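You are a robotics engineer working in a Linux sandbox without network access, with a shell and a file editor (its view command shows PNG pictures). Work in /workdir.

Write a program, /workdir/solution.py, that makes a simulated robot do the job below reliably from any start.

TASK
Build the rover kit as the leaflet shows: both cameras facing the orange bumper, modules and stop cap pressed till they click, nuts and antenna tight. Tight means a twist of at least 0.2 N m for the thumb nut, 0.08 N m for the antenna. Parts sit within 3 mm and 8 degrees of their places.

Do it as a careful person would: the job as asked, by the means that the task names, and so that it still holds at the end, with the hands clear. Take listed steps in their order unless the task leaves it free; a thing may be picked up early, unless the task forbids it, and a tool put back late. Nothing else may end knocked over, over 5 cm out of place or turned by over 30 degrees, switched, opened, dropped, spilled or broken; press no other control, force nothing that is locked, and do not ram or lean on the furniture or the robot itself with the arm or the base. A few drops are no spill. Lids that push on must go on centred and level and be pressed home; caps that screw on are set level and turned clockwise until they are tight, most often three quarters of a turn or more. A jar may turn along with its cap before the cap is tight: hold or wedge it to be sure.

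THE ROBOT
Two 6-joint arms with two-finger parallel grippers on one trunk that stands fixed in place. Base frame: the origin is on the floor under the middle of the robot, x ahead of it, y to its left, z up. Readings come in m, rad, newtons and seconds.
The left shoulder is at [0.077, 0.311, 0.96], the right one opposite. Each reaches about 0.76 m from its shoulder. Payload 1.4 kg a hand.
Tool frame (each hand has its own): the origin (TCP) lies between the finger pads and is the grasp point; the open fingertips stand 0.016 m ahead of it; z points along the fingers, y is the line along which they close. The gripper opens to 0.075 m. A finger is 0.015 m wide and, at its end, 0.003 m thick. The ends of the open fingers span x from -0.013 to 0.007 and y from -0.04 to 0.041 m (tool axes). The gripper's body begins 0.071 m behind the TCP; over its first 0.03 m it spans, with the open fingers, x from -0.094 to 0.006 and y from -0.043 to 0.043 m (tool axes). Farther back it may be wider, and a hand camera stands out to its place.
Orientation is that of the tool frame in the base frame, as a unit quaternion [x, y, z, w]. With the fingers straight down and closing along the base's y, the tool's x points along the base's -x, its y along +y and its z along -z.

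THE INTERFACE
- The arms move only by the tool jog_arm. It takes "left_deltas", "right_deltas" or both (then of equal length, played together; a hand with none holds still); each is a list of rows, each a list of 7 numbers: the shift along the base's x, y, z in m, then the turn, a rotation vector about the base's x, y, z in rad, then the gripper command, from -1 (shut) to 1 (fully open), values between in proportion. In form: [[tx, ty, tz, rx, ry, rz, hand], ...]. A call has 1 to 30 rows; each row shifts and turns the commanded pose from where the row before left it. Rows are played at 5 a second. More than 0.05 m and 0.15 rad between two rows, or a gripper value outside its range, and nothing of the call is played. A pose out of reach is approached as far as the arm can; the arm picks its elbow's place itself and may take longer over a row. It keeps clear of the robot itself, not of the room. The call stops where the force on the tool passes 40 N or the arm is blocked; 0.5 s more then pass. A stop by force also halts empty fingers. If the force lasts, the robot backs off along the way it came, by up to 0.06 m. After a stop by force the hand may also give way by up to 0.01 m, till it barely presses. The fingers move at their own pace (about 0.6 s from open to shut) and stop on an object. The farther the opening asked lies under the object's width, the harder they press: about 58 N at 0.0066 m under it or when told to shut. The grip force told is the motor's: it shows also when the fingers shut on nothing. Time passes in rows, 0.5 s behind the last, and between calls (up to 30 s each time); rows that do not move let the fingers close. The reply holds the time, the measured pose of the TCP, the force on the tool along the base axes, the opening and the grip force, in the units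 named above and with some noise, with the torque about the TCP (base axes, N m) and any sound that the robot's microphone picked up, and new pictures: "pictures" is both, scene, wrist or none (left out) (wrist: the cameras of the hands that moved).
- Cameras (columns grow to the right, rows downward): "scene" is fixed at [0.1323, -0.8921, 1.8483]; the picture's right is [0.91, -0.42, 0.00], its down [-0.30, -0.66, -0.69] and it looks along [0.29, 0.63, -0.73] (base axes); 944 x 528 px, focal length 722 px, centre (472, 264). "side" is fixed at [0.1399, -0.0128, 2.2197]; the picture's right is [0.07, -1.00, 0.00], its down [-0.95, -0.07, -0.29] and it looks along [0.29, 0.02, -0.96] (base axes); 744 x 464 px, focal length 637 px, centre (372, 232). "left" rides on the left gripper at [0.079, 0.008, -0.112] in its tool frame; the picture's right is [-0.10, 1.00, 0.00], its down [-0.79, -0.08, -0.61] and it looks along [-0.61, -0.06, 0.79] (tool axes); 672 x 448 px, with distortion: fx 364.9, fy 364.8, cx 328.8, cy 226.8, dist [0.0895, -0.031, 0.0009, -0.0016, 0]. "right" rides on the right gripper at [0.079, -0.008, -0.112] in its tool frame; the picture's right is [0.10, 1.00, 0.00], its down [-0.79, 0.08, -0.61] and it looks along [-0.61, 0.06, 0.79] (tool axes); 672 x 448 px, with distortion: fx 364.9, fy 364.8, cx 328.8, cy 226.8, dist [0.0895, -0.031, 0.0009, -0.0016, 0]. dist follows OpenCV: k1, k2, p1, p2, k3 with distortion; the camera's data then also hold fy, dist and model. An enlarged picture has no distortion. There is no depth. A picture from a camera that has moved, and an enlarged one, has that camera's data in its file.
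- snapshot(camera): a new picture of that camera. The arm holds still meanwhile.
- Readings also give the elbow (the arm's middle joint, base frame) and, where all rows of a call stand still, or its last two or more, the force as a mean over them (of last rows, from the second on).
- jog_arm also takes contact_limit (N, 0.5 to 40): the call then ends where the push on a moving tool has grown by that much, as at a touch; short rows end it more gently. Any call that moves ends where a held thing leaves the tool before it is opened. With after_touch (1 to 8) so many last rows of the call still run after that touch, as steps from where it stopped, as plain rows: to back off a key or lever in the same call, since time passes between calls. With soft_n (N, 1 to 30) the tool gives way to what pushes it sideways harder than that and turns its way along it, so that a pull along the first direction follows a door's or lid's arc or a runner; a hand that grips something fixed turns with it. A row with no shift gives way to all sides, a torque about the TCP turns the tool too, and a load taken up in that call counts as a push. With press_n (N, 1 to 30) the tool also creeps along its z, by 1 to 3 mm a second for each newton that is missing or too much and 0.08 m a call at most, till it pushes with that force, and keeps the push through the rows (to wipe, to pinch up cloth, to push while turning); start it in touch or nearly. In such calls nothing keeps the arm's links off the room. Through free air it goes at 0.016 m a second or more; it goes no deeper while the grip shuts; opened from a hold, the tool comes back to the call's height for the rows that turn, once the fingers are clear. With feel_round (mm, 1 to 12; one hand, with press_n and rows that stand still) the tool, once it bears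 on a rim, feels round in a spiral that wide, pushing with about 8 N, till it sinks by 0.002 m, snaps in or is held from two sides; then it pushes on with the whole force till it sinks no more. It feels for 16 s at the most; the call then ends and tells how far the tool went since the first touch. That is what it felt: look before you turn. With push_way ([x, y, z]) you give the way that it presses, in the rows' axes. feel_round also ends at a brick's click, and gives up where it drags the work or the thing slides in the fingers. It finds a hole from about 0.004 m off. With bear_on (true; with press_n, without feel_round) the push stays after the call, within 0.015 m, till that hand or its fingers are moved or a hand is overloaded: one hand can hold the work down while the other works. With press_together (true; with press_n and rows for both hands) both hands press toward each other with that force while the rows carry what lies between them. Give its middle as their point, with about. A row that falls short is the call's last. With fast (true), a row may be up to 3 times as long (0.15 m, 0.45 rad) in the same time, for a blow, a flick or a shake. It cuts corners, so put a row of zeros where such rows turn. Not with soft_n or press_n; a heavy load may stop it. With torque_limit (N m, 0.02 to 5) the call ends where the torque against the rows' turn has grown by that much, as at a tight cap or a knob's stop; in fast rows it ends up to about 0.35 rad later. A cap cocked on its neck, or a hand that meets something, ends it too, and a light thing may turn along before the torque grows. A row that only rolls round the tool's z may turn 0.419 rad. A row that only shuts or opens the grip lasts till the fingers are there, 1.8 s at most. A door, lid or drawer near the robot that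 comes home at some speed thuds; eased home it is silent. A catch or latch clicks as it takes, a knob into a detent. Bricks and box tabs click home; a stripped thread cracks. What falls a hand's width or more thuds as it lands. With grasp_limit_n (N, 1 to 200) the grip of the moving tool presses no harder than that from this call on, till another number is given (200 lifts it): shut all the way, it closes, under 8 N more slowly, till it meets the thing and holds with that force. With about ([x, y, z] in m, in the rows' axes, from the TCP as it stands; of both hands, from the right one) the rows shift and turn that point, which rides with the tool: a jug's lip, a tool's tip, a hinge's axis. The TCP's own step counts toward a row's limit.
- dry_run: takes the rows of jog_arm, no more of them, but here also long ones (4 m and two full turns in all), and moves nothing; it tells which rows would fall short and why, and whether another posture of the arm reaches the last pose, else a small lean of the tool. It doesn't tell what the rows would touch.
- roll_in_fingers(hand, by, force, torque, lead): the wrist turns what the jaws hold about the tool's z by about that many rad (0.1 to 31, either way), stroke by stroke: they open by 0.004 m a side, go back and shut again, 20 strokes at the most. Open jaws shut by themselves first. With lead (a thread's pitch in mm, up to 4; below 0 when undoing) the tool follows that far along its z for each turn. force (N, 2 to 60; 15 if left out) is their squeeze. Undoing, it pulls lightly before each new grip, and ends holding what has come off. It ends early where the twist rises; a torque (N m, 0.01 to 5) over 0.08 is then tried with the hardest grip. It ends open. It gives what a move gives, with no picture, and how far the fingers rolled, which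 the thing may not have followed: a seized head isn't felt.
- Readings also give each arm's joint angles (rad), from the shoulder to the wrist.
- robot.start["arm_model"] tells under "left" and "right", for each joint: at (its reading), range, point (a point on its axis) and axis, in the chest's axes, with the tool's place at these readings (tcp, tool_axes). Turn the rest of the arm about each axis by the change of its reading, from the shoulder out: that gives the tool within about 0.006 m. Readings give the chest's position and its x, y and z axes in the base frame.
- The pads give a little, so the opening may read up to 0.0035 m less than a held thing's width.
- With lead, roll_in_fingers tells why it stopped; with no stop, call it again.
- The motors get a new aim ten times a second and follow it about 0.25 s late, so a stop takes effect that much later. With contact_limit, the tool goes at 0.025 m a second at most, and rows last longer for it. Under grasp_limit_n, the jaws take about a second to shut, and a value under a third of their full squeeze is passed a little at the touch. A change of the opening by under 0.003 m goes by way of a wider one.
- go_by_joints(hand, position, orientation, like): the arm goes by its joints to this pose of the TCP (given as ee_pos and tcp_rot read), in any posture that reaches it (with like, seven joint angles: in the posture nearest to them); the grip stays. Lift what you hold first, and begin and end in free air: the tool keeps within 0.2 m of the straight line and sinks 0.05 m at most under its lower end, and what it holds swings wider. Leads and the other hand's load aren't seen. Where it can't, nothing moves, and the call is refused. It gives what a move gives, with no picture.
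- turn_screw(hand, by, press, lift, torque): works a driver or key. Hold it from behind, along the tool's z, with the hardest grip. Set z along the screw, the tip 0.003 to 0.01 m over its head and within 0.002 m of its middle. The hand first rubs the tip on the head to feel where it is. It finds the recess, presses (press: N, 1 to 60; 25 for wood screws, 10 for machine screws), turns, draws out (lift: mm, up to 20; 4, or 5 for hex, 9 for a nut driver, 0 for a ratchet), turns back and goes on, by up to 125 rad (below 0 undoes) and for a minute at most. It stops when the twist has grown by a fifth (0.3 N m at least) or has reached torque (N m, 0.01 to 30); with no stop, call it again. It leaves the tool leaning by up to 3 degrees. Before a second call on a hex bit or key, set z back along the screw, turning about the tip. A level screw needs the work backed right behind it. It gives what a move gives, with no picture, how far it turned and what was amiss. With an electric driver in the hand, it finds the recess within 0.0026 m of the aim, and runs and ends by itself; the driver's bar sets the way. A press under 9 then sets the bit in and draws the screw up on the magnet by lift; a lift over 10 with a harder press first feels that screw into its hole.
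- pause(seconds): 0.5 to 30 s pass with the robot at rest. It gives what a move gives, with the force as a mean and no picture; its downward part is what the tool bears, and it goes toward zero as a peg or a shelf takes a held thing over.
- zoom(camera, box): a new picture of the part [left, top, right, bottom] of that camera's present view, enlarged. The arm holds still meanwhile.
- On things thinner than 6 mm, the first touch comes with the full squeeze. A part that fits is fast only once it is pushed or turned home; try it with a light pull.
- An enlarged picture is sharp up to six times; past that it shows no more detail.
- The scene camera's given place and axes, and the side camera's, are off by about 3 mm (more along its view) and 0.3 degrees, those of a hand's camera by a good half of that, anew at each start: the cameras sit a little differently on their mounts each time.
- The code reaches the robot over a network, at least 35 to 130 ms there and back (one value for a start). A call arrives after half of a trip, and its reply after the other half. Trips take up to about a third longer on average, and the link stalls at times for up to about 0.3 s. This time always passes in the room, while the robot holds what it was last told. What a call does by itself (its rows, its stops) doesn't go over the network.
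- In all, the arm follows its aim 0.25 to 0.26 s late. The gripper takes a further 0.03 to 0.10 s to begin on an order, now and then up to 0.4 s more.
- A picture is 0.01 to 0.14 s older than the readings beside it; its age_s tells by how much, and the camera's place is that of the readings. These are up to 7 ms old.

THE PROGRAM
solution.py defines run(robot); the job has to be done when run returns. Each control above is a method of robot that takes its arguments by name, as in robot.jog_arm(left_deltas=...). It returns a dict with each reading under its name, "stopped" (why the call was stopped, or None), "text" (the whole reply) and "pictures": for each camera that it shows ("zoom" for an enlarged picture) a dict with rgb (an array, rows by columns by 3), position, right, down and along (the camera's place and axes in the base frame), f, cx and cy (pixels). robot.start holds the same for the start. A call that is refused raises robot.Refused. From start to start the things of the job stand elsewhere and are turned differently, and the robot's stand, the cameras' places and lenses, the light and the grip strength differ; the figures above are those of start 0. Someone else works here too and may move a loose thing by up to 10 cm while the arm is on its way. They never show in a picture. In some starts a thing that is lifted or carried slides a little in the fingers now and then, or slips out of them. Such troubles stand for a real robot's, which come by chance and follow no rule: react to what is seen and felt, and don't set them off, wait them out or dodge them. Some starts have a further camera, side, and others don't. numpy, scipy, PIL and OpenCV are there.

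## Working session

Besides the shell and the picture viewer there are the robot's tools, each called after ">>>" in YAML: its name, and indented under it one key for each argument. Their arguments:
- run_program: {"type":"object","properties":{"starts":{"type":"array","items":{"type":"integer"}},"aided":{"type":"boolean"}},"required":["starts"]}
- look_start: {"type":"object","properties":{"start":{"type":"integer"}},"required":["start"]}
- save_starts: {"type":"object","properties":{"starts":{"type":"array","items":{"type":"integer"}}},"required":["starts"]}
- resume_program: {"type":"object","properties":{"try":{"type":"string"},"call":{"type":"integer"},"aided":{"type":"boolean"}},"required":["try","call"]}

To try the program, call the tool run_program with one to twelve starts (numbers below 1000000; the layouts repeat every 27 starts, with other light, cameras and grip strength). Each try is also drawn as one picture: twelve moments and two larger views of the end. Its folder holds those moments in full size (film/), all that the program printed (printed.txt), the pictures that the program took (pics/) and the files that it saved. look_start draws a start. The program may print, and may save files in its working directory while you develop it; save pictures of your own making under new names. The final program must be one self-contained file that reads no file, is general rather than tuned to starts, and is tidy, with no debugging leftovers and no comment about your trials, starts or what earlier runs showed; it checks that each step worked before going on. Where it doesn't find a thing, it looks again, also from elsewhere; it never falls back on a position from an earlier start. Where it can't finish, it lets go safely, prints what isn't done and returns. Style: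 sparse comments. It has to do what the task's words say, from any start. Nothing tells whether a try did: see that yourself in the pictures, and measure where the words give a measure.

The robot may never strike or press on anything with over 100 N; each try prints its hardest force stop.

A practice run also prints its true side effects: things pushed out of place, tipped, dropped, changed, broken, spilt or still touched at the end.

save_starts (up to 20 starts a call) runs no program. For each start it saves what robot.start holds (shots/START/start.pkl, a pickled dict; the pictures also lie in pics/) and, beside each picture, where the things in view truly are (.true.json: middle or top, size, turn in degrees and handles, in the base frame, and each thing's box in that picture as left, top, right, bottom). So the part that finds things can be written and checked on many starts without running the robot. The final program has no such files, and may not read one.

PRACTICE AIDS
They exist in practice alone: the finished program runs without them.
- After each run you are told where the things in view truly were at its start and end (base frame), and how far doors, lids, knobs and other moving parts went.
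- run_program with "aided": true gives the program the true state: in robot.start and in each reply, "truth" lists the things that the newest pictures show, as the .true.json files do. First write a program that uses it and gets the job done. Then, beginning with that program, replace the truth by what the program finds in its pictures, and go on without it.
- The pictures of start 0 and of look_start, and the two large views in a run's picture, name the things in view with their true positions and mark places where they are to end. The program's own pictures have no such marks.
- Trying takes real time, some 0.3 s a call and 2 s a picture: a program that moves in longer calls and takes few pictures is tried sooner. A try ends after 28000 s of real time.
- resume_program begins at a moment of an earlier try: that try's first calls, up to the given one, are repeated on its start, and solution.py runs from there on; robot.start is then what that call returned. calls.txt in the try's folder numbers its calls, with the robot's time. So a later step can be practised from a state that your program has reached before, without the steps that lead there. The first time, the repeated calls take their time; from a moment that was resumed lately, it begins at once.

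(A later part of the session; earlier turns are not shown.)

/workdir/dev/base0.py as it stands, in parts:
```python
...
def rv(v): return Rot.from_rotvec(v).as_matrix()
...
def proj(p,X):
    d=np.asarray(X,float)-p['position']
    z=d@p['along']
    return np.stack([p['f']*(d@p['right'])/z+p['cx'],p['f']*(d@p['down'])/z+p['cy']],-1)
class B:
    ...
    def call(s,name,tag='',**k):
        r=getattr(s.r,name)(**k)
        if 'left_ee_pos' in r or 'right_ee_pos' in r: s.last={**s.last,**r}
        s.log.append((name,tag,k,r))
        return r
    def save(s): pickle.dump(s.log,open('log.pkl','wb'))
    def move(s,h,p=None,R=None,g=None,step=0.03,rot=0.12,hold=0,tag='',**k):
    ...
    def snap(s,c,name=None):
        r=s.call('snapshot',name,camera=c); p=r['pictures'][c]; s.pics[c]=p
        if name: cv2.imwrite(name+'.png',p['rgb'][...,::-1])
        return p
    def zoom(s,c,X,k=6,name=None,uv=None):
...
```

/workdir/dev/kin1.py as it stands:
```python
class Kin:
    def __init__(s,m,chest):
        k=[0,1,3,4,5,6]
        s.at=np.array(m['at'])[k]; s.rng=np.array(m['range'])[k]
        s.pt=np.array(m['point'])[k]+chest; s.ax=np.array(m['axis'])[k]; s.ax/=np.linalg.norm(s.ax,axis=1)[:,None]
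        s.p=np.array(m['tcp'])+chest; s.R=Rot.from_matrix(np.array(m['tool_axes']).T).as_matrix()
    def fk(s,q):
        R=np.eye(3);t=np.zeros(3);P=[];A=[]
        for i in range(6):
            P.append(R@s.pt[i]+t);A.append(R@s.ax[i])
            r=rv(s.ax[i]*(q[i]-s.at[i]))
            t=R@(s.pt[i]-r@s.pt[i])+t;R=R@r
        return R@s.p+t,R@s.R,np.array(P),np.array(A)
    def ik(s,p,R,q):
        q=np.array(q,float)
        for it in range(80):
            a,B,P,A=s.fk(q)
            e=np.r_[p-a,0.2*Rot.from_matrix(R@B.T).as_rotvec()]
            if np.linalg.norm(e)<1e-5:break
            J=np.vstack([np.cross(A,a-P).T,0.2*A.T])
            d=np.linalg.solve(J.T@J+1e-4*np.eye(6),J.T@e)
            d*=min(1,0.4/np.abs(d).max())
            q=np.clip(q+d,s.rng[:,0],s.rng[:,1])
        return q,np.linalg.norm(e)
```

View /tmp/m.png

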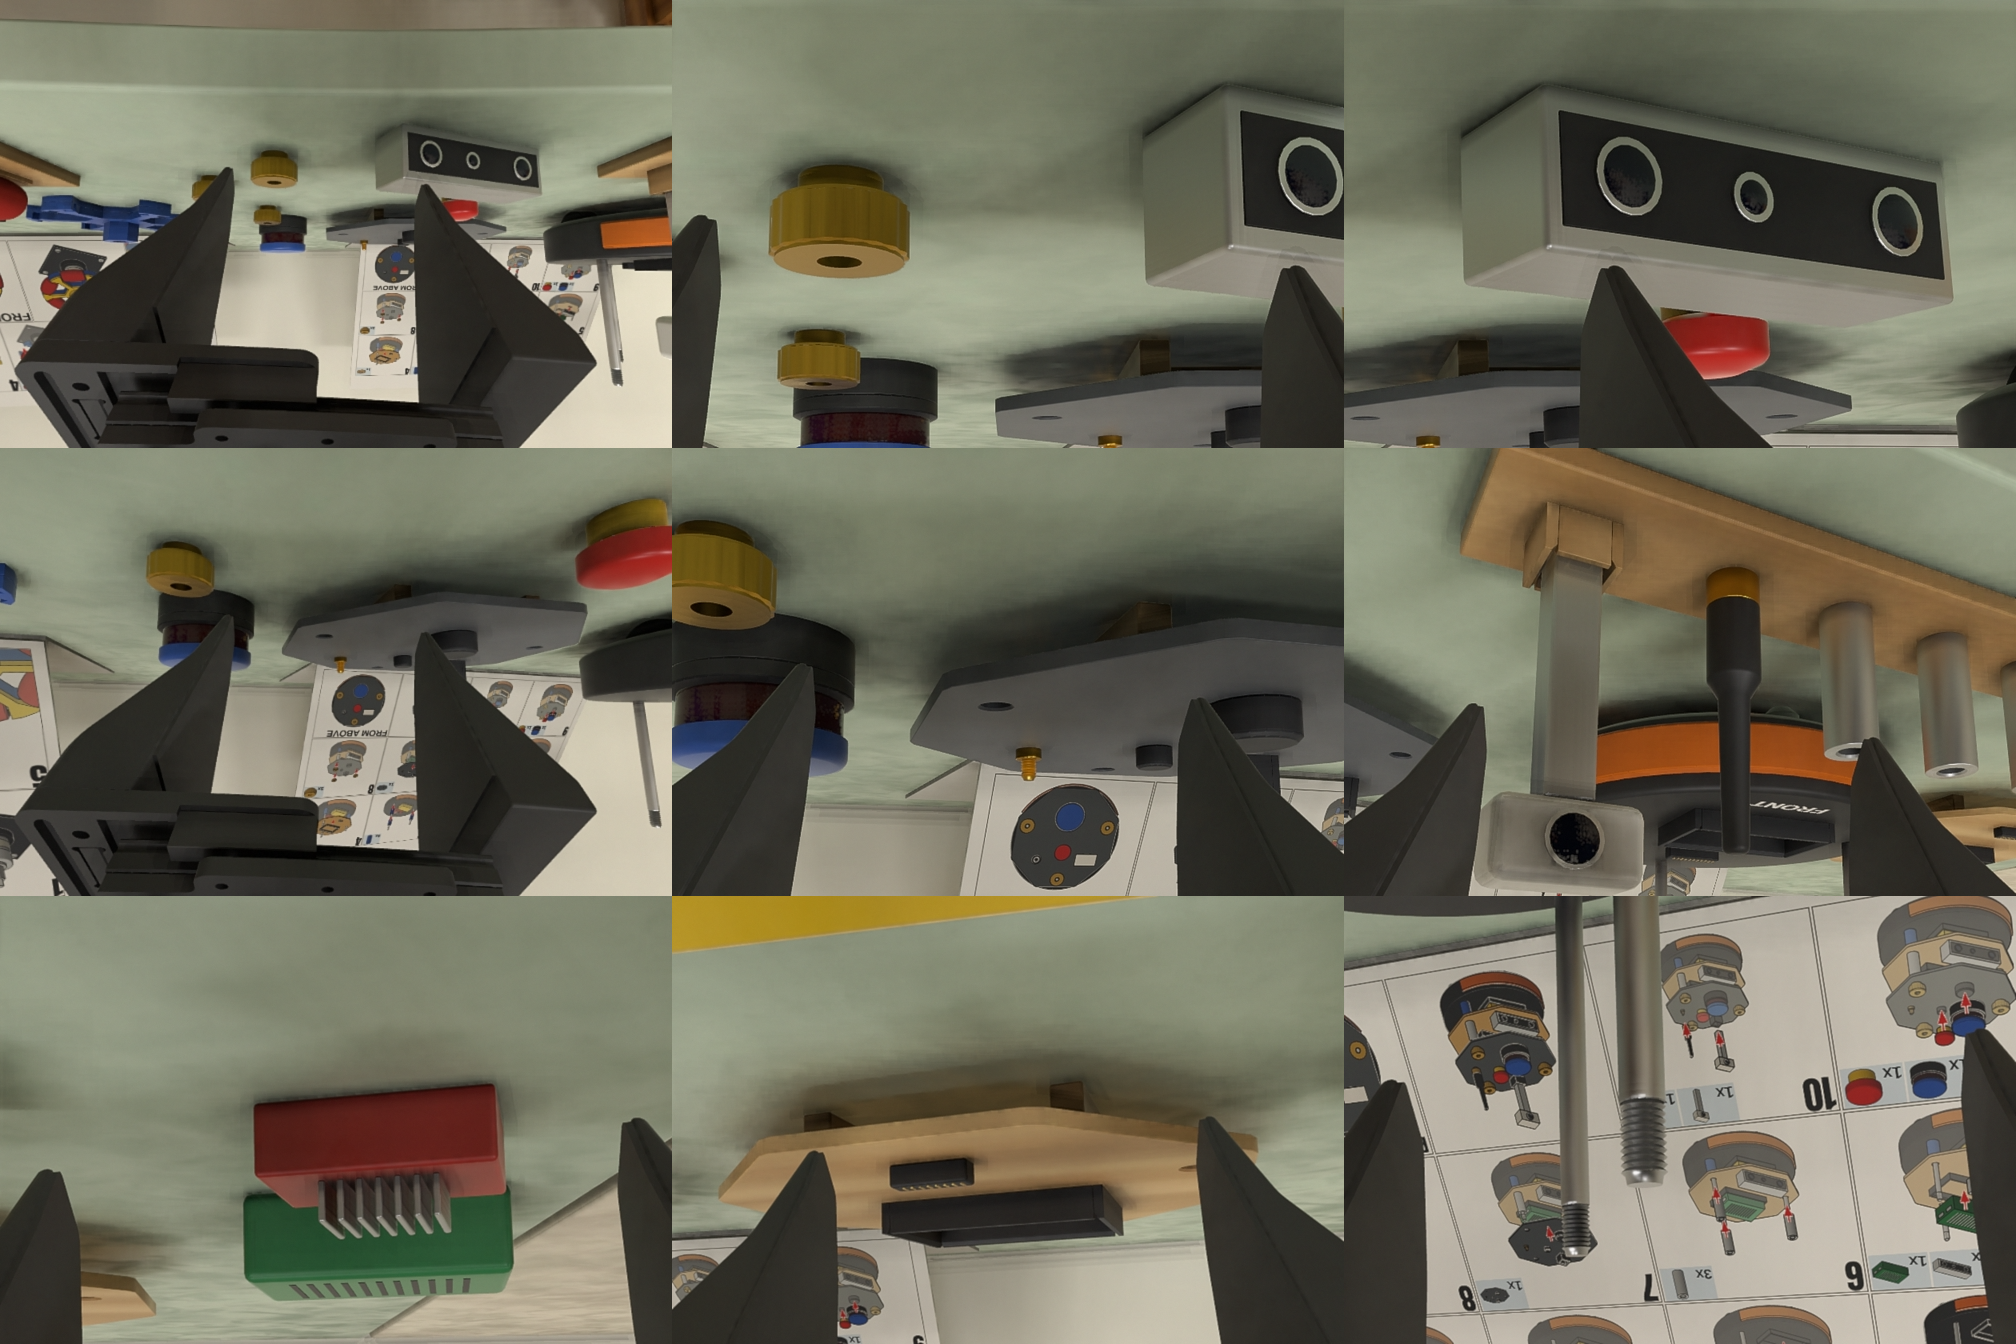

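```bash
cd /workdir/dev && cat > e5.py <<'EOF'
def run(robot):
    b=B(robot)
    P=np.array([0.60,0.15,1.15])
    d=P-robot.start['pictures']['side']['position']; d/=np.linalg.norm(d)
    x=d; y=np.array([0,1,0.]); y-=d*(y@d); y/=np.linalg.norm(y)
    R=np.stack([x,y,np.cross(x,y)],1)
    b.move('left',P,R,hold=2)
    c=P-0.09*R[:,2]
    b.zoom('side',c,3.5,'top_open')
    for g in (1,0,-1):
        b.move('left',g=g,hold=4); b.move('right',g=g,hold=4); b.snap('left','lg%d'%g); b.snap('right','rg%d'%g)
    b.zoom('side',c,3.5,'top_closed')
    b.move('left',R=R@rv([0,0,np.pi/2]),hold=2)
    b.zoom('side',c,3.5,'side_closed')
    b.move('left',R=R,hold=2)
    b.move('left',R=R@rv([0,0,-np.pi/2]),hold=2)
    b.zoom('side',c,3.5,'side_closed2')
    b.log.append(('start','',{},robot.start))
    b.save()
EOF
cat base0.py kin1.py e5.py | sed "s/^        print(tag.*//" > ../solution.py
```

```text
(no output)
```

>>> run_program:
  starts: [0]

```text
start 0: the program ran to its end; ended at 27 s after 20 calls; force stops 0; side effects: none; picture: runs/008_start0/film.png
truly, at the start (base frame, m): rover base middle [0.635, 0.035, 0.82], turned -88.0 degrees; short spacer middle [0.468, 0.217, 0.766], turned -91.0 degrees; long spacer middle [0.466, 0.083, 0.773], turned -91.0 degrees; short spacer middle [0.467, 0.173, 0.766], turned -91.0 degrees; long spacer middle [0.465, 0.038, 0.773], turned -91.0 degrees; short spacer middle [0.466, 0.128, 0.766], turned -91.0 degrees; long spacer middle [0.464, -0.007, 0.773], turned -91.0 degrees; plywood deck middle [0.694, 0.268, 0.764], turned -87.0 degrees; top deck middle [0.677, -0.204, 0.767], turned -89.0 degrees; rover battery middle [0.482, 0.305, 0.753], turned -94.0 degrees; rover computer middle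 [0.611, 0.434, 0.753], turned -78.0 degrees; camera mast middle [0.462, -0.105, 0.799], turned -91.0 degrees; motor driver middle [0.517, 0.421, 0.752], turned -72.0 degrees; stereo camera middle [0.451, -0.23, 0.753], turned -113.0 degrees; thumb nut middle [0.466, -0.328, 0.748], turned 163.0 degrees; thumb nut middle [0.514, -0.376, 0.748], turned -170.0 degrees
truly, at the end (base frame, m): rover base middle [0.635, 0.035, 0.82], turned -88.0 degrees; short spacer middle [0.468, 0.217, 0.766], turned -91.0 degrees; long spacer middle [0.466, 0.083, 0.773], turned -91.0 degrees; short spacer middle [0.467, 0.173, 0.766], turned -91.0 degrees; long spacer middle [0.465, 0.038, 0.773], turned -91.0 degrees; short spacer middle [0.466, 0.128, 0.766], turned -91.0 degrees; long spacer middle [0.464, -0.007, 0.773], turned -91.0 degrees; plywood deck middle [0.694, 0.268, 0.764], turned -87.0 degrees; top deck middle [0.677, -0.204, 0.767], turned -89.0 degrees; rover battery middle [0.482, 0.305, 0.753], turned -94.0 degrees; rover computer middle [0.611, 0.434, 0.753], turned -78.0 degrees; camera mast middle [0.462, -0.105, 0.799], turned -91.0 degrees; motor driver middle [0.517, 0.421, 0.752], turned -72.0 degrees; stereo camera middle [0.451, -0.23, 0.753], turned -113.0 degrees; thumb nut middle [0.466, -0.328, 0.748], turned 163.0 degrees; thumb nut middle [0.514, -0.376, 0.748], turned -170.0 degrees
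```

```bash
cd /workdir/dev; cat > an5.py <<'EOF'
from base0 import *
L=pickle.load(open('../runs/008_start0/log.pkl','rb'))
out=[]
for n,tag,k,r in L:
    if 'left_ee_pos' in r and n!='start': last=r
    if n=='zoom':
        p=r['pictures']['zoom']; P=np.array(last['left_ee_pos']); R=Rot.from_quat(last['left_tcp_rot']).as_matrix()
        s=3000.
        zz,aa=np.meshgrid(np.arange(-0.26,0.04,1/s),np.arange(-0.115,0.105,1/s))
        if tag.startswith('top'): X=P+zz[...,None]*R[:,2]+aa[...,None]*R[:,1]-0.02*R[:,0]
        else: X=P+zz[...,None]*R[:,2]+aa[...,None]*R[:,0]
        uv=proj(p,X).astype(np.float32)
        im=cv2.remap(p['rgb'],uv[...,0],uv[...,1],cv2.INTER_LINEAR)
        im=(255*(im/255.)**0.55).astype(np.uint8)
        for z in np.arange(-0.26,0.04,0.02):
            u=int((z+0.26)*s); im[:,u]=im[:,u]*0.6+np.array([100,0,0]); cv2.putText(im,'%d'%round(z*1000),(u+2,12),0,0.4,(255,0,0))
        for a in np.arange(-0.1,0.11,0.02):
            v=int((a+0.115)*s); im[v]=im[v]*0.6+np.array([100,0,0]); cv2.putText(im,'%d'%round(a*1000),(2,v-2),0,0.4,(255,0,0))
        out.append(im)
cv2.imwrite('/tmp/m.png',np.vstack([np.hstack(out[:2]),np.hstack(out[2:])])[...,::-1])
EOF
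python3 an5.py
```

```text
(no output)
```

View /tmp/m.png

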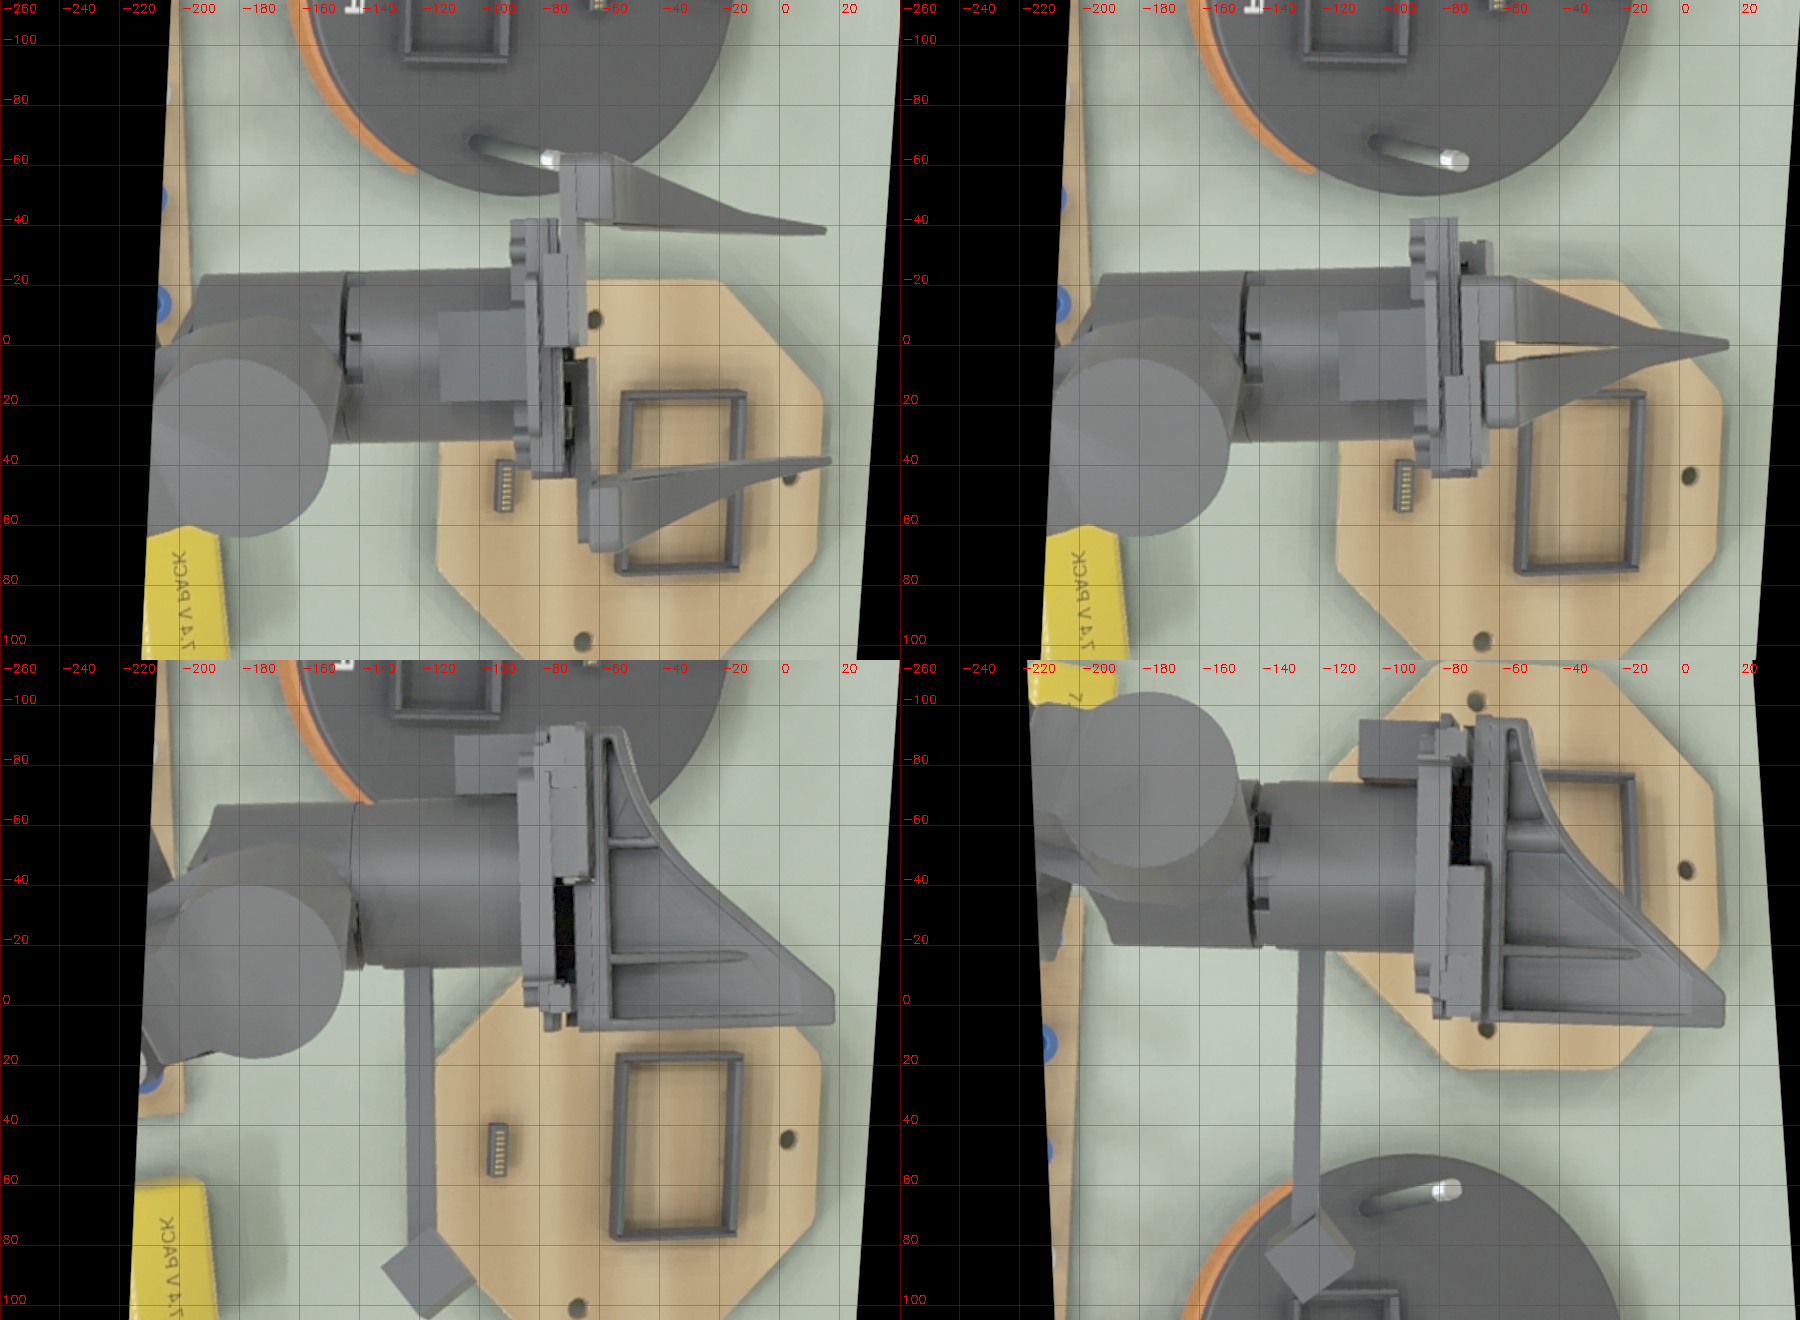

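```bash
mkdir -p /workdir/src && cd /workdir/src && cat > a_geom.py <<'EOF'
"""Builds the rover kit: edge models are fitted to the pictures, and parts are set by sight and by feel."""
import cv2
import numpy as np
from scipy.spatial import ConvexHull
from scipy.spatial.transform import Rotation

MM = 0.001
DEG = np.pi / 180
UP = np.array([0.0, 0.0, 1.0])
BENCH = 0.74


# ---------------------------------------------------------------- poses

def turn(v):
    x, y, z = v
    a = np.sqrt(x * x + y * y + z * z)
    K = np.array([[0, -z, y], [z, 0, -x], [-y, x, 0]])
    if a < 1e-9:
        return np.eye(3) + K
    return np.eye(3) + np.sin(a) / a * K + (1 - np.cos(a)) / a ** 2 * K @ K


def rotvec(R):
    return Rotation.from_matrix(R).as_rotvec()


def pose(p=(0, 0, 0), R=None):
    T = np.eye(4)
    T[:3, 3] = p
    if R is not None:
        T[:3, :3] = R
    return T


def flat(x, y, z, yaw=0.0):
    return pose((x, y, z), turn((0, 0, yaw)))


def inv(T):
    return pose(-T[:3, :3].T @ T[:3, 3], T[:3, :3].T)


def twist(d):
    return pose(d[:3], turn(d[3:]))


def untwist(T):
    return np.r_[T[:3, 3], rotvec(T[:3, :3])]


def apply(T, P):
    return np.asarray(P) @ T[:3, :3].T + T[:3, 3]


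def shifted(T, d):
    return pose(T[:3, 3] + d, T[:3, :3])


def swung(T, centre, v):
    """T turned by the rotation vector v about a point."""
    return pose(centre, turn(v)) @ pose(-np.asarray(centre)) @ T


def between(A, B, s):
    return pose(A[:3, 3] + s * (B[:3, 3] - A[:3, 3]), turn(s * rotvec(B[:3, :3] @ A[:3, :3].T)) @ A[:3, :3])


def yaw_of(T):
    return np.arctan2(T[1, 0] - T[0, 1], T[0, 0] + T[1, 1])


def lean_of(T):
    return np.arccos(np.clip(T[2, 2], -1, 1))


def wrap(a, period=2 * np.pi):
    return (a + period / 2) % period - period / 2


def unit(v):
    return v / np.maximum(np.linalg.norm(v, axis=-1, keepdims=True), 1e-12)


def spread(side, up, lean, yaw):
    """Standard deviations of a pose, from mm and degrees."""
    return np.array([side * MM, side * MM, up * MM, lean * DEG, lean * DEG, yaw * DEG])


class Frame:
    def __init__(self, local=None, parent=None):
        self.local = np.eye(4) if local is None else local
        self.parent = parent

    @property
    def T(self):
        return self.local if self.parent is None else self.parent.T @ self.local

    def chain(self):
        return [self] + (self.parent.chain() if self.parent else [])

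    def put(self, T):
        self.local = T if self.parent is None else inv(self.parent.T) @ T

    def attach(self, parent):
        T = self.T
        self.parent = parent
        self.put(T)


class Body(Frame):
    def __init__(self, name, model, local=None, parent=None):
        super().__init__(local, parent)
        self.name, self.model = name, model


# ---------------------------------------------------------------- models (given in mm)

class Solid:
    def __init__(self, corners, colour):
        self.corners = np.asarray(corners, float) * MM
        hull = ConvexHull(self.corners)
        self.planes = hull.equations[np.unique(hull.equations.round(6), axis=0, return_index=True)[1]]
        self.middle = (self.corners.min(0) + self.corners.max(0)) / 2
        self.radius = np.linalg.norm(self.corners - self.middle, axis=1).max()
        self.tone = np.full(3, np.nan) if colour is None else tone_of(np.array(colour, np.float32))


def tone_of(rgb):
    return np.log(rgb.astype(np.float32) + 14)


class Model:
    """Convex solids that hide things, with the edges that a camera may see."""

    def __init__(self):
        self.solids, self.cones = [], []
        self.points, self.ways = np.zeros((0, 3)), np.zeros((0, 3))

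    def hull(self, corners, colour):
        self.solids.append(Solid(corners, colour))
        return self

    def edge(self, points, ways):
        self.points = np.vstack([self.points, points * MM])
        self.ways = np.vstack([self.ways, unit(ways)])

    def line(self, a, b):
        a, b = np.array(a, float), np.array(b, float)
        n = max(1, int(np.linalg.norm(b - a) / 2 - 0.3))
        self.edge(a + (np.arange(n)[:, None] + 1) / (n + 1) * (b - a), np.tile(b - a, (n, 1)))

    def loop(self, corners):
        for a, b in zip(corners, corners[1:] + corners[:1]):
            self.line(a, b)

    def arc(self, x, y, z, r, start=0, end=360):
        n = max(16, int(r * (end - start) * DEG / 2))
        a = (start + (np.arange(n) + 0.5) / n * (end - start)) * DEG
        c, s = np.cos(a), np.sin(a)
        self.edge(np.c_[x + r * c, y + r * s, z + 0 * a], np.c_[-s, c, 0 * a])

    def prism(self, outline, low, high, colour, edges='lhs'):
        for mark, z in (('l', low), ('h', high)):
            if mark in edges:
                self.loop([(x, y, z) for x, y in outline])
        if 's' in edges:
            for x, y in outline:
                self.line((x, y, low), (x, y, high))
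        return self.hull([(x, y, z) for x, y in outline for z in (low, high)], colour)

    def box(self, x, y, long, wide, low, high, colour, edges='lhs'):
        return self.prism(oblong(x, y, long, wide), low, high, colour, edges)

    def tray(self, x, y, long, wide, wall, low, high, colour):
        for s in (-1, 1):
            self.box(x + s * (long - wall) / 2, y, wall, wide, low, high, colour, '')
            self.box(x, y + s * (wide - wall) / 2, long, wall, low, high, colour, '')
        for less in (0, 2 * wall):
            for z in (low, high):
                self.loop([(a, b, z) for a, b in oblong(x, y, long - less, wide - less)])
        for a, b in oblong(x, y, long, wide):
            self.line((a, b, low), (a, b, high))
        return self

    def drum(self, x, y, r, low, high, colour, edges='lhs', top=None):
        top = r if top is None else top
        a = np.arange(0, 2 * np.pi, np.pi / (24 if r > 40 else 10))
        for mark, z, radius in (('l', low, r), ('h', high, top)):
            if mark in edges:
                self.arc(x, y, z, radius)
        if 's' in edges:
            self.cones.append(np.array([x, y, r, top, low, high]) * MM)
        return self.hull(np.vstack([np.c_[x + k * np.cos(a), y + k * np.sin(a), z + 0 * a]
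                                    for k, z in ((r, low), (top, high))]), colour)

    def outline(self, eye):
        """Edge points and directions, with the silhouettes of round solids as seen from eye."""
        points, ways = [self.points], [self.ways]
        for x, y, r, top, low, high in self.cones:
            n = max(1, int((high - low) / (2 * MM) - 0.3))
            s = (np.arange(n) + 1) / (n + 1)
            at_eye = r + (top - r) * (eye[2] - low) / (high - low)
            c = at_eye / max(np.hypot(eye[0] - x, eye[1] - y), 1e-9)
            if abs(c) < 1:
                for side in (-1, 1):
                    a = np.arctan2(eye[1] - y, eye[0] - x) + side * np.arccos(c)
                    A = np.array([x + r * np.cos(a), y + r * np.sin(a), low])
                    B = np.array([x + top * np.cos(a), y + top * np.sin(a), high])
                    points.append(A + s[:, None] * (B - A))
                    ways.append(np.tile(unit(B - A), (n, 1)))
        return np.vstack(points), np.vstack(ways)


def oblong(x, y, long, wide):
    return [(x + a * long / 2, y + b * wide / 2) for a, b in ((-1, -1), (1, -1), (1, 1), (-1, 1))]


def cast(bodies, eye, rays, inset=0.0):
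    """Distance to the first solid along each ray, its tone and its number (-1: none)."""
    depth = np.full(len(rays), np.inf)
    tone = np.full((len(rays), 3), np.nan)
    which = np.full(len(rays), -1)
    for b, body in enumerate(bodies):
        T = body.T
        o, local = (eye - T[:3, 3]) @ T[:3, :3], rays @ T[:3, :3]
        for s, solid in enumerate(body.model.solids):
            m = solid.middle - o
            k = np.flatnonzero(m @ m - (local @ m) ** 2 < solid.radius ** 2)
            if not len(k):
                continue
            rate = local[k] @ solid.planes[:, :3].T
            rate[np.abs(rate) < 1e-12] = 1e-12
            t = -(solid.planes[:, :3] @ o + solid.planes[:, 3] + inset) / rate
            enter, leave = np.where(rate < 0, t, -np.inf).max(1), np.where(rate > 0, t, np.inf).min(1)
            hit = (enter < leave) & (enter > 0) & (enter < depth[k])
            k = k[hit]
            depth[k], tone[k], which[k] = enter[hit], solid.tone, 100 * b + s
    return depth, tone, which


EOF
cat > b_models.py <<'EOF'
BLACK, SLATE, WOOD, GREEN = (42, 42, 42), (72, 72, 76), (180, 135, 75), (140, 155, 125)
BRASS, ORANGE, BLUE, RED = (160, 115, 25), (185, 90, 25), (35, 65, 130), (165, 40, 35)
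YELLOW, LEAF, WHITE, FINGER = (190, 150, 25), (40, 100, 55), (195, 190, 182), (52, 50, 46)
D = dict(pX=76, pY=-20, pB=80, bt=44, bl=14, br=98, ur=101, ul=19, uh=39, ua=62, ty=-32, tl=78, tw=46, th=12, hy=32, hl=32, hw=8, hh=6,
         oc=92.4, dt=5, hr=4.8, cy=27, cl=84, cw=58, ch=12, sy=-55, sl=24, sw=8, sh=6,
         ly=-35, lr=14, lh=10, ey=28, er=7, eh=8, mx=-46, my=46, mw=20, mh=18, ax=46, ay=40, ar=4.5, ah=4, ar2=2.8, ah2=12,
         si=4.6, dh=16, fl=26, fw=22, nh=5, nr=8, ni=4, Lr=25, Lh=20, Lr2=23, Lh2=32, Lr3=24.5, Lh3=42, Cr=11, Ch=11, CR=16, CH=22,
         Mw=13, Mh=80, Ar=6, Ah=6, Ah2=26, Ah3=31, Ar2=3.6, Ar3=3, AH=70, rl=380, rw=48, rs=44.8, rm=53, rW=21, rH=20, r0=-160)


def kit(D=D):
    g = type('g', (), D)
    posts = ((-g.pX, g.pY), (g.pX, g.pY), (0, g.pB))
    base = Model().drum(0, 0, g.br, g.bl, g.bt, BLACK).tray(0, g.ty, g.tl, g.tw, 3, g.bt, g.bt + g.th, BLACK)
    base.box(0, g.hy, g.hl, g.hw, g.bt, g.bt + g.hh, BLACK)
    ends = np.linspace(-90 - g.ua, -90 + g.ua, 13)
    for z in (g.ul, g.uh):
        base.arc(0, 0, z, g.ur, ends[0], ends[-1])
    rim = [(g.ur * np.cos(a), g.ur * np.sin(a)) for a in ends * DEG]
    base.prism(rim, g.ul, g.uh, ORANGE, '')
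    for x, y in rim[::12]:
        base.line((x, y, g.ul), (x, y, g.uh))
    for x, y in posts:
        base.drum(x, y, 4, g.bt, 144, None, 's').drum(x, y, 3.8, 144, 157.5, None, 's').drum(x, y, 3.8, 157.5, 160, None, 'h', 2.5)
    c = g.oc / np.cos(np.pi / 8)
    octagon = [(c * np.cos(a), c * np.sin(a)) for a in (np.arange(8) + 0.5) * np.pi / 4]
    decks = []
    for colour in (WOOD, SLATE):
        decks.append(Model().prism(octagon, 0, g.dt, colour, 'lh'))
        for x, y in posts:
            decks[-1].arc(x, y, g.dt, g.hr)
    ply, top = decks
    ply.tray(0, g.cy, g.cl, g.cw, 3, g.dt, g.dt + g.ch, BLACK).box(0, g.sy, g.sl, g.sw, g.dt, g.dt + g.sh, BLACK)
    top.drum(0, g.ly, g.lr, g.dt, g.dt + g.lh, BLACK).drum(0, g.ey, g.er, g.dt, g.dt + g.eh, BLACK)
    top.tray(g.mx, g.my, g.mw, g.mw, 3, g.dt, g.dt + g.mh, BLACK)
    top.drum(g.ax, g.ay, g.ar, g.dt, g.dt + g.ah, BRASS).drum(g.ax, g.ay, g.ar2, g.dt + g.ah, g.dt + g.ah2, BRASS, 'hs')
    short, long = Model().drum(0, 0, 9, 0, 36, BLUE), Model().drum(0, 0, 9, 0, 50, None)
    short.arc(0, 0, 36, g.si)
    long.arc(0, 0, 50, g.si)
    nut = Model().drum(0, 0, g.nr, 0, g.nh, BRASS, 'ls').drum(0, 0, 13, g.nh, 16, BRASS)
    nut.arc(0, 0, 16, g.ni)
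    return {
        'base': base, 'plywood deck': ply, 'top deck': top, 'short spacer': short, 'long spacer': long, 'nut': nut,
        'battery': Model().box(0, 0, 70, 38, 0, 26, YELLOW),
        'computer': Model().box(0, 0, 76, 50, 0, 26, LEAF),
        'driver': Model().box(0, 0, 50, 34, 0, g.dh, RED).box(0, 0, g.fl, g.fw, g.dh, 25, None, ''),
        'stereo camera': Model().box(0, 0, 88, 24, 0, 26, None),
        'lidar': Model().drum(0, 0, g.Lr, 0, g.Lh, BLACK).drum(0, 0, g.Lr2, g.Lh, g.Lh2, BLACK, 's').drum(0, 0, g.Lr3, g.Lh2, g.Lh3, BLUE),
        'stop cap': Model().drum(0, 0, g.Cr, 0, g.Ch, YELLOW, 'ls').drum(0, 0, g.CR, g.Ch, g.CH, RED),
        'mast': Model().box(0, 0, g.Mw, g.Mw, 0, g.Mh, None, 'ls').box(0, 0, 40, 22, g.Mh, 102, WHITE),
        'antenna': Model().drum(0, 0, g.Ar, 0, g.Ah, BRASS).drum(0, 0, g.Ar, g.Ah, g.Ah2, BLACK, 's')
                          .drum(0, 0, g.Ar, g.Ah2, g.Ah3, BLACK, 's', g.Ar2).drum(0, 0, g.Ar2, g.Ah3, g.AH, BLACK, 'hs', g.Ar3),
        'rack': Model().box(0, 0, g.rl, g.rw, 0, 8, WOOD).tray(g.r0 + 6 * g.rs + g.rm, 0, g.rW, g.rW, 3, 8, g.rH, WOOD),
    }


def gripper_model(opening):
    m = Model()
    for s in (-1, 1):
        def at(x, y, z):
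            return x, s * (opening / MM / 2 + y), z
        waist = [at(x, y, -12) for x in (7, -31) for y in (1, 7)]
        root = [at(x, y, -42) for x in (7, -60) for y in (2.3, 19.5)]
        m.hull([at(x, y, 16.5) for x in (7, -6) for y in (0, 3)] + waist, FINGER)
        m.hull(waist + root, FINGER)
        m.hull(root + [at(x, y, z) for x in (7, -94) for y in (3, 27) for z in (-54, -72)], FINGER)
    m.box(-44, 0, 102, 87, -87, -64, FINGER, '').drum(-44, 0, 29, -215, -87, FINGER, '')
    return m.box(30, 0, 100, 26, -130, -120, FINGER, '').box(91, 0, 22, 40, -139, -114, FINGER, '')


EOF
cat > c_vision.py <<'EOF'
# ---------------------------------------------------------------- pictures and fitting

def camera_pose(pic):
    u, _, vt = np.linalg.svd(np.c_[pic['right'], pic['down'], pic['along']])
    return pose(pic['position'], u @ vt)


class View:
    """A picture without distortion, and the frame of the camera that took it."""

    def __init__(self, pic, frame):
        self.frame, self.f = frame, float(pic['f'])
        self.centre = np.array([pic['cx'], pic['cy']]) - 0.5
        self.rgb = np.ascontiguousarray(pic['rgb'])
        self.size = np.array(self.rgb.shape[1::-1])
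        self.valid = np.ones(self.rgb.shape[:2], np.uint8)
        if np.any(pic.get('dist', 0)):
            K = np.array([[self.f, 0, self.centre[0]], [0, self.f, self.centre[1]], [0, 0, 1]])
            given = K.copy()
            given[1, 1] = pic.get('fy', self.f)
            maps = cv2.initUndistortRectifyMap(given, np.array(pic['dist'], float), None, K, tuple(self.size), cv2.CV_32FC1)
            self.rgb = cv2.remap(self.rgb, *maps, cv2.INTER_CUBIC, borderMode=cv2.BORDER_REPLICATE)
            self.valid = cv2.remap(self.valid, *maps, cv2.INTER_NEAREST)
        self.valid = cv2.erode(self.valid, np.ones((7, 7), np.uint8), borderValue=0)
        self.image = cv2.GaussianBlur(self.rgb.astype(np.float32), (0, 0), 0.6)
        self.slopes = {}

    def project(self, X):
        c = apply(inv(self.frame.T), X)
        return self.f * c[..., :2] / np.maximum(c[..., 2:], 1e-3) + self.centre, c[..., 2]

    def rays(self, uv):
        return unit(np.c_[(uv - self.centre) / self.f, np.ones(len(uv))]) @ self.frame.T[:3, :3].T

    def inside(self, uv):
        i = np.clip(np.round(uv), 0, self.size - 1).astype(int)
        return self.valid[i[..., 1], i[..., 0]] > 0

    def slope(self, blur):
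        if blur not in self.slopes:
            soft = cv2.GaussianBlur(tone_of(self.image), (0, 0), blur)
            self.slopes[blur] = [blur * 2.5 * g for g in np.gradient(soft, axis=(1, 0))]
        return self.slopes[blur]


def sample(image, uv):
    uv = uv.astype(np.float32)
    return cv2.remap(image, uv[..., 0], uv[..., 1], cv2.INTER_LINEAR, borderMode=cv2.BORDER_REPLICATE)


def hue_first(d):
    """A difference of tones with its brightness, which shading changes, played down."""
    return d - 0.55 * d.mean(-1, keepdims=True)


def strength(step, expect):
    """From 0 to 1: how well steps of tone across edges agree with the expected ones."""
    size = np.linalg.norm(step, axis=-1)
    sure = np.clip((np.linalg.norm(expect, axis=-1) - 0.15) / 0.25, 0, 1)
    agree = np.clip(0.3 + (unit(hue_first(step)) * unit(expect)).sum(-1), 0.03, 1)
    return size ** 2 / (size ** 2 + (0.12 + 0.2 * sure) ** 2) * (0.6 * (1 - sure) + sure * agree)


class Edges:
    """The visible edge points of one body in one view."""

    def __init__(self, view, body, scene, gap=4.0):
        self.view, self.body = view, body
        T, eye = body.T, view.frame.T[:3, 3]
        P, W = body.model.outline(apply(inv(T), eye))
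        X = apply(T, P)
        uv, z = view.project(X)
        along = view.project(X + MM * W @ T[:3, :3].T)[0] - uv
        scale = view.f * MM / np.maximum(z, 1e-3)
        length = np.linalg.norm(along, axis=1)
        keep = (z > 0.03) & view.inside(uv) & (length > 0.15 * scale)
        share = np.cumsum(np.where(keep, np.minimum(1, 2 * length / gap), 0))
        keep &= np.diff(np.floor(np.r_[0, share + 1e-6])) > 0
        self.index = np.flatnonzero(keep)
        uv, scale, along = uv[keep], scale[keep], unit(along[keep])
        normal = along[:, ::-1] * (-1, 1)
        others = [b for b in scene if b is not body] + [body]
        seen = cast(others, eye, view.rays(uv), 0.25 * MM)[0] > np.linalg.norm(X[keep] - eye, axis=1) - 0.2 * MM
        self.index, uv, self.normal, self.scale = self.index[seen], uv[seen], normal[seen], scale[seen]
        self.points = P[self.index]
        aside = self.normal * np.maximum(1.0, 0.6 * self.scale)[:, None]
        rays = view.rays(np.vstack([uv - aside, uv + aside]))
        _, tone, which = cast(others, eye, rays)
        ground = eye + rays * ((BENCH - eye[2]) / np.minimum(rays[:, 2], -1e-6))[:, None]
        tone[(which < 0) & (ground[:, 0] > 0.4) & (ground[:, 0] < 0.8)] = tone_of(np.array(GREEN))
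        n = len(uv)
        self.expect = hue_first(np.nan_to_num(tone[n:] - tone[:n]))
        self.border = which[:n] != which[n:]

    def __len__(self):
        return len(self.points)

    def place(self):
        return self.view.project(apply(self.body.T, self.points))[0]

    def jacobian(self, frame):
        """How the points move in the picture with a twist of frame: n x 2 x 6."""
        sign = (frame in self.body.chain()) - (frame in self.view.frame.chain())
        if not sign:
            return None
        X, C, F = apply(self.body.T, self.points), self.view.frame.T, frame.T
        c = apply(inv(C), X)
        a = self.view.f / c[:, 2, None, None] * (C[:3, :2].T - (c[:, :2] / c[:, 2:])[:, :, None] * C[:3, 2]) @ F[:3, :3]
        return sign * np.concatenate([a, np.cross(apply(inv(F), X)[:, None], a)], axis=2)

    def measure(self, reach):
        """Notes the likeliest edges within reach pixels across each point."""
        self.start = self.place()
        s = np.arange(-reach - 2, reach + 3.0)
        line = self.start[:, None] + s[:, None] * self.normal[:, None]
        along = (self.normal[:, ::-1] * (1, -1))[:, None]
        rgb = sum(sample(self.view.image, line + k * along) for k in (-1.5, 0, 1.5)) / 3
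        tone = tone_of(rgb)
        good = strength(tone[:, 2:] - tone[:, :-2], self.expect[:, None] * 0.999)[:, 1:-1]
        rise = np.linalg.norm(rgb[:, 2:] - rgb[:, :-2], axis=2)
        a, b, c = rise[:, :-2], rise[:, 1:-1], rise[:, 2:]
        good = np.where((b >= a) & (b > c) & self.view.inside(line[:, 2:-2]), good, 0)
        where = s[2:-2] + 0.5 * (a - c) / np.minimum(a - 2 * b + c, -1e-6)
        best = np.argsort(-good, axis=1)[:, :5]
        self.found, self.good = np.take_along_axis(where, best, 1), np.take_along_axis(good, best, 1)

    def match(self, slack):
        """Offsets to the measured edges, how far each is believed, and their noise."""
        noise = np.hypot(0.5, 0.25 * self.scale)
        d = self.found - ((self.place() - self.start) * self.normal).sum(1)[:, None]
        w = self.good * np.exp(-0.5 * np.minimum(d ** 2 / (noise ** 2 + slack ** 2)[:, None], 60))
        total = w.sum(1)
        return (w * d).sum(1) / (total + 1e-12), total / (total + 0.12), noise

    def support(self):
        return self.match(0.6)[1]


def fit(views, bodies, scene, free, reach=8, priors=None):
    """Moves the free frames (frame: spread) so that the bodies' edges lie on those in the views.

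    Returns the edges and the covariance of each free frame."""
    frames = list(free)
    priors = {f: (priors or {}).get(f, f.local) for f in frames}
    stiff = np.concatenate([1 / np.maximum(free[f], 1e-6) ** 2 for f in frames])
    edges, H = [], np.diag(stiff)
    for span in (reach, max(4, reach // 2)):
        edges = [e for e in (Edges(v, b, scene) for v in views for b in bodies) if len(e) > 3]
        for e in edges:
            e.measure(span)
        for slack in np.geomspace(span / 2.5, 0.4, 6):
            H = np.diag(stiff)
            g = stiff * np.concatenate([untwist(inv(f.local) @ priors[f]) for f in frames])
            for e in edges:
                d, belief, noise = e.match(slack)
                blocks = [(i, e.jacobian(f)) for i, f in enumerate(frames)]
                blocks = [(i, J) for i, J in blocks if J is not None]
                if blocks:
                    J = np.hstack([(J * e.normal[:, :, None]).sum(1) for _, J in blocks])
                    at = np.concatenate([6 * i + np.arange(6) for i, _ in blocks])
                    w = 0.3 * belief / (noise ** 2 + 0.3 * slack ** 2)
                    H[np.ix_(at, at)] += J.T @ (w[:, None] * J)
                    g[at] += J.T @ (w * d)
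            step = np.linalg.solve(H, g)
            for i, f in enumerate(frames):
                f.local = f.local @ twist(step[6 * i:6 * i + 6])
    C = np.linalg.inv(H)
    return edges, {f: C[6 * i:6 * i + 6, 6 * i:6 * i + 6] for i, f in enumerate(frames)}


def search(views, bodies, scene, frame, sigma, tries=1500):
    """Coarse alignment: draws poses of one frame round its present one and keeps to the best."""
    rng = np.random.default_rng(0)
    edges = [e for e in (Edges(v, b, scene, 7.0) for v in views for b in bodies) if len(e) > 3]
    edges = [(e, e.jacobian(frame)) for e in edges]
    edges = [(e, J) for e, J in edges if J is not None]
    if not edges:
        return
    total = sum(len(e) for e, _ in edges)
    stride = max(1, total // 250)
    sigma = np.maximum(sigma, 1e-6)
    draws = rng.normal(size=(tries, 6)) * sigma
    width = 1.0
    for stage in range(5):
        draws[0] *= stage > 0
        score = -0.002 * ((draws / sigma) ** 2).sum(1)
        for e, J in edges:
            J, start, normal, expect = J[::stride], e.place()[::stride], e.normal[::stride], e.expect[::stride]
            reach = width * np.sqrt(((J * sigma) ** 2).sum((1, 2)).mean())
            blur = min((1.5, 2.5, 4.0, 6.0), key=lambda b: abs(b - reach / 5))
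            uv = start + np.einsum('nij,mj->mni', J, draws)
            gx, gy = (sample(g, uv) for g in e.view.slope(blur))
            across = gx * normal[:, :1] + gy * normal[:, 1:]
            skew = np.abs(gx * normal[:, 1:] - gy * normal[:, :1]).sum(-1) / (np.abs(across).sum(-1) + 1e-3)
            score += (strength(across, expect) / (1 + 4 * skew ** 2) * e.view.inside(uv)).sum(1) * stride / total
        best = draws[np.argsort(-score)[:12]]
        width *= 0.5
        draws = best[rng.integers(0, 12, tries // 3)] + rng.normal(size=(tries // 3, 6)) * sigma * width * 0.6
        draws[:12] = best
    frame.local = frame.local @ twist(best[0])


def support(edges, body=None):
    """The share of outline points that lie on an edge of the picture, and their number."""
    values = [e.support()[e.border] for e in edges if body is None or e.body is body]
    values = np.concatenate(values) if values else np.zeros(0)
    return (values.mean() if len(values) else 0.0), len(values)


EOF
cat > /workdir/dev/dv.py <<'EOF'
import glob, pickle, json, sys, time
_src=''.join(open(f).read() for f in sorted(glob.glob('/workdir/src/[a-y]_*.py')))
exec(compile(_src,'src','exec'))
np.set_printoptions(precision=4,suppress=True,linewidth=170)
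def draw(view,edges=None,bodies=None,scene=None,k=1,gamma=1.0):
    im=cv2.resize((255*(view.rgb/255.)**gamma).astype(np.uint8),None,fx=k,fy=k,interpolation=cv2.INTER_CUBIC)
    if bodies is not None: edges=[Edges(view,b,scene or bodies) for b in bodies]
    for e in edges:
        if e.view is not view or not len(e): continue
        s=e.support() if hasattr(e,'found') else np.ones(len(e))
        for uv,w in zip(e.place(),s):
            cv2.circle(im,tuple(int(x) for x in ((uv+0.5)*k-0.5)*16),14,(0,255,255) if w>0.4 else (255,0,255),-1,cv2.LINE_AA,4)
    return im
def sheet(ims,cols,fn='/tmp/m.png'):
    h=max(i.shape[0] for i in ims);w=max(i.shape[1] for i in ims)
    ims=[np.pad(i,((0,h-i.shape[0]),(0,w-i.shape[1]),(0,0))) for i in ims]
    while len(ims)%cols: ims.append(ims[0]*0)
    cv2.imwrite(fn,np.vstack([np.hstack(ims[i:i+cols]) for i in range(0,len(ims),cols)])[...,::-1])
NAMES={'rover base':'base','rover battery':'battery','rover computer':'computer','camera mast':'mast','motor driver':'driver','thumb nut':'nut'}
def truth(s):
    seen={}
    for c in ['scene','side','left','right']:
        for t in json.load(open(f'/workdir/shots/{s}/pics/000_{c}.true.json'))['things']: seen[(t['name'],tuple(t['centre']))]=t
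    return [(NAMES.get(t['name'],t['name']),flat(t['centre'][0],t['centre'][1],t['foot_top_z'][0],t['yaw']*DEG)) for t in seen.values()]
def tcp(r,h): return pose(r[h+'_ee_pos'],Rotation.from_quat(r[h+'_tcp_rot']).as_matrix())
EOF
cd /workdir/dev; cat > t1.py <<'EOF'
from dv import *
M=kit()
L=pickle.load(open('../runs/006_start0/log.pkl','rb')); st=L[-1][3]
B=[Body(n,M[n],T) for n,T in truth(0)]
cams={c:Frame(camera_pose(st['pictures'][c])) for c in('scene','side')}
V=[View(r['pictures']['zoom'],cams[k['camera']]) for n,tag,k,r in L if n=='zoom']
t=time.time()
for c in cams:
    vs=[v for v in V if v.frame is cams[c]]
    search(vs,B,B,cams[c],spread(3,5,.3,.3)); print(time.time()-t)
E,C=fit(V,B,B,{**{c:spread(3,5,.3,.3) for c in cams.values()},**{b:spread(.5,0,0,.5) for b in B}},10); print(time.time()-t)
for b in B: print(b.name,support(E,b))
sheet([draw(V[i],E,gamma=0.7) for i in (0,1,2,3,4,5)],2)
EOF
python3 t1.py
```

```text
1.7099204063415527
3.3850114345550537
5.411256551742554
base (np.float64(0.536517509717189), 3666)
short spacer (np.float64(0.8322877088376265), 243)
long spacer (np.float64(0.5655425994171498), 152)
short spacer (np.float64(0.8030720972604593), 229)
long spacer (np.float64(0.20198814543404567), 154)
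short spacer (np.float64(0.8101489089025254), 141)
long spacer (np.float64(0.287630013941039), 158)
plywood deck (np.float64(0.5388827556589515), 1950)
top deck (np.float64(0.3575252600899477), 1485)
battery (np.float64(0.46782692049001295), 334)
computer (np.float64(0.585241486425779), 425)
mast (np.float64(0.3031724739788929), 329)
driver (np.float64(0.755117727238153), 223)
stereo camera (np.float64(0.35634971554873474), 338)
nut (np.float64(0.4473675203796472), 101)
nut (np.float64(0.5980695771344836), 80)
```

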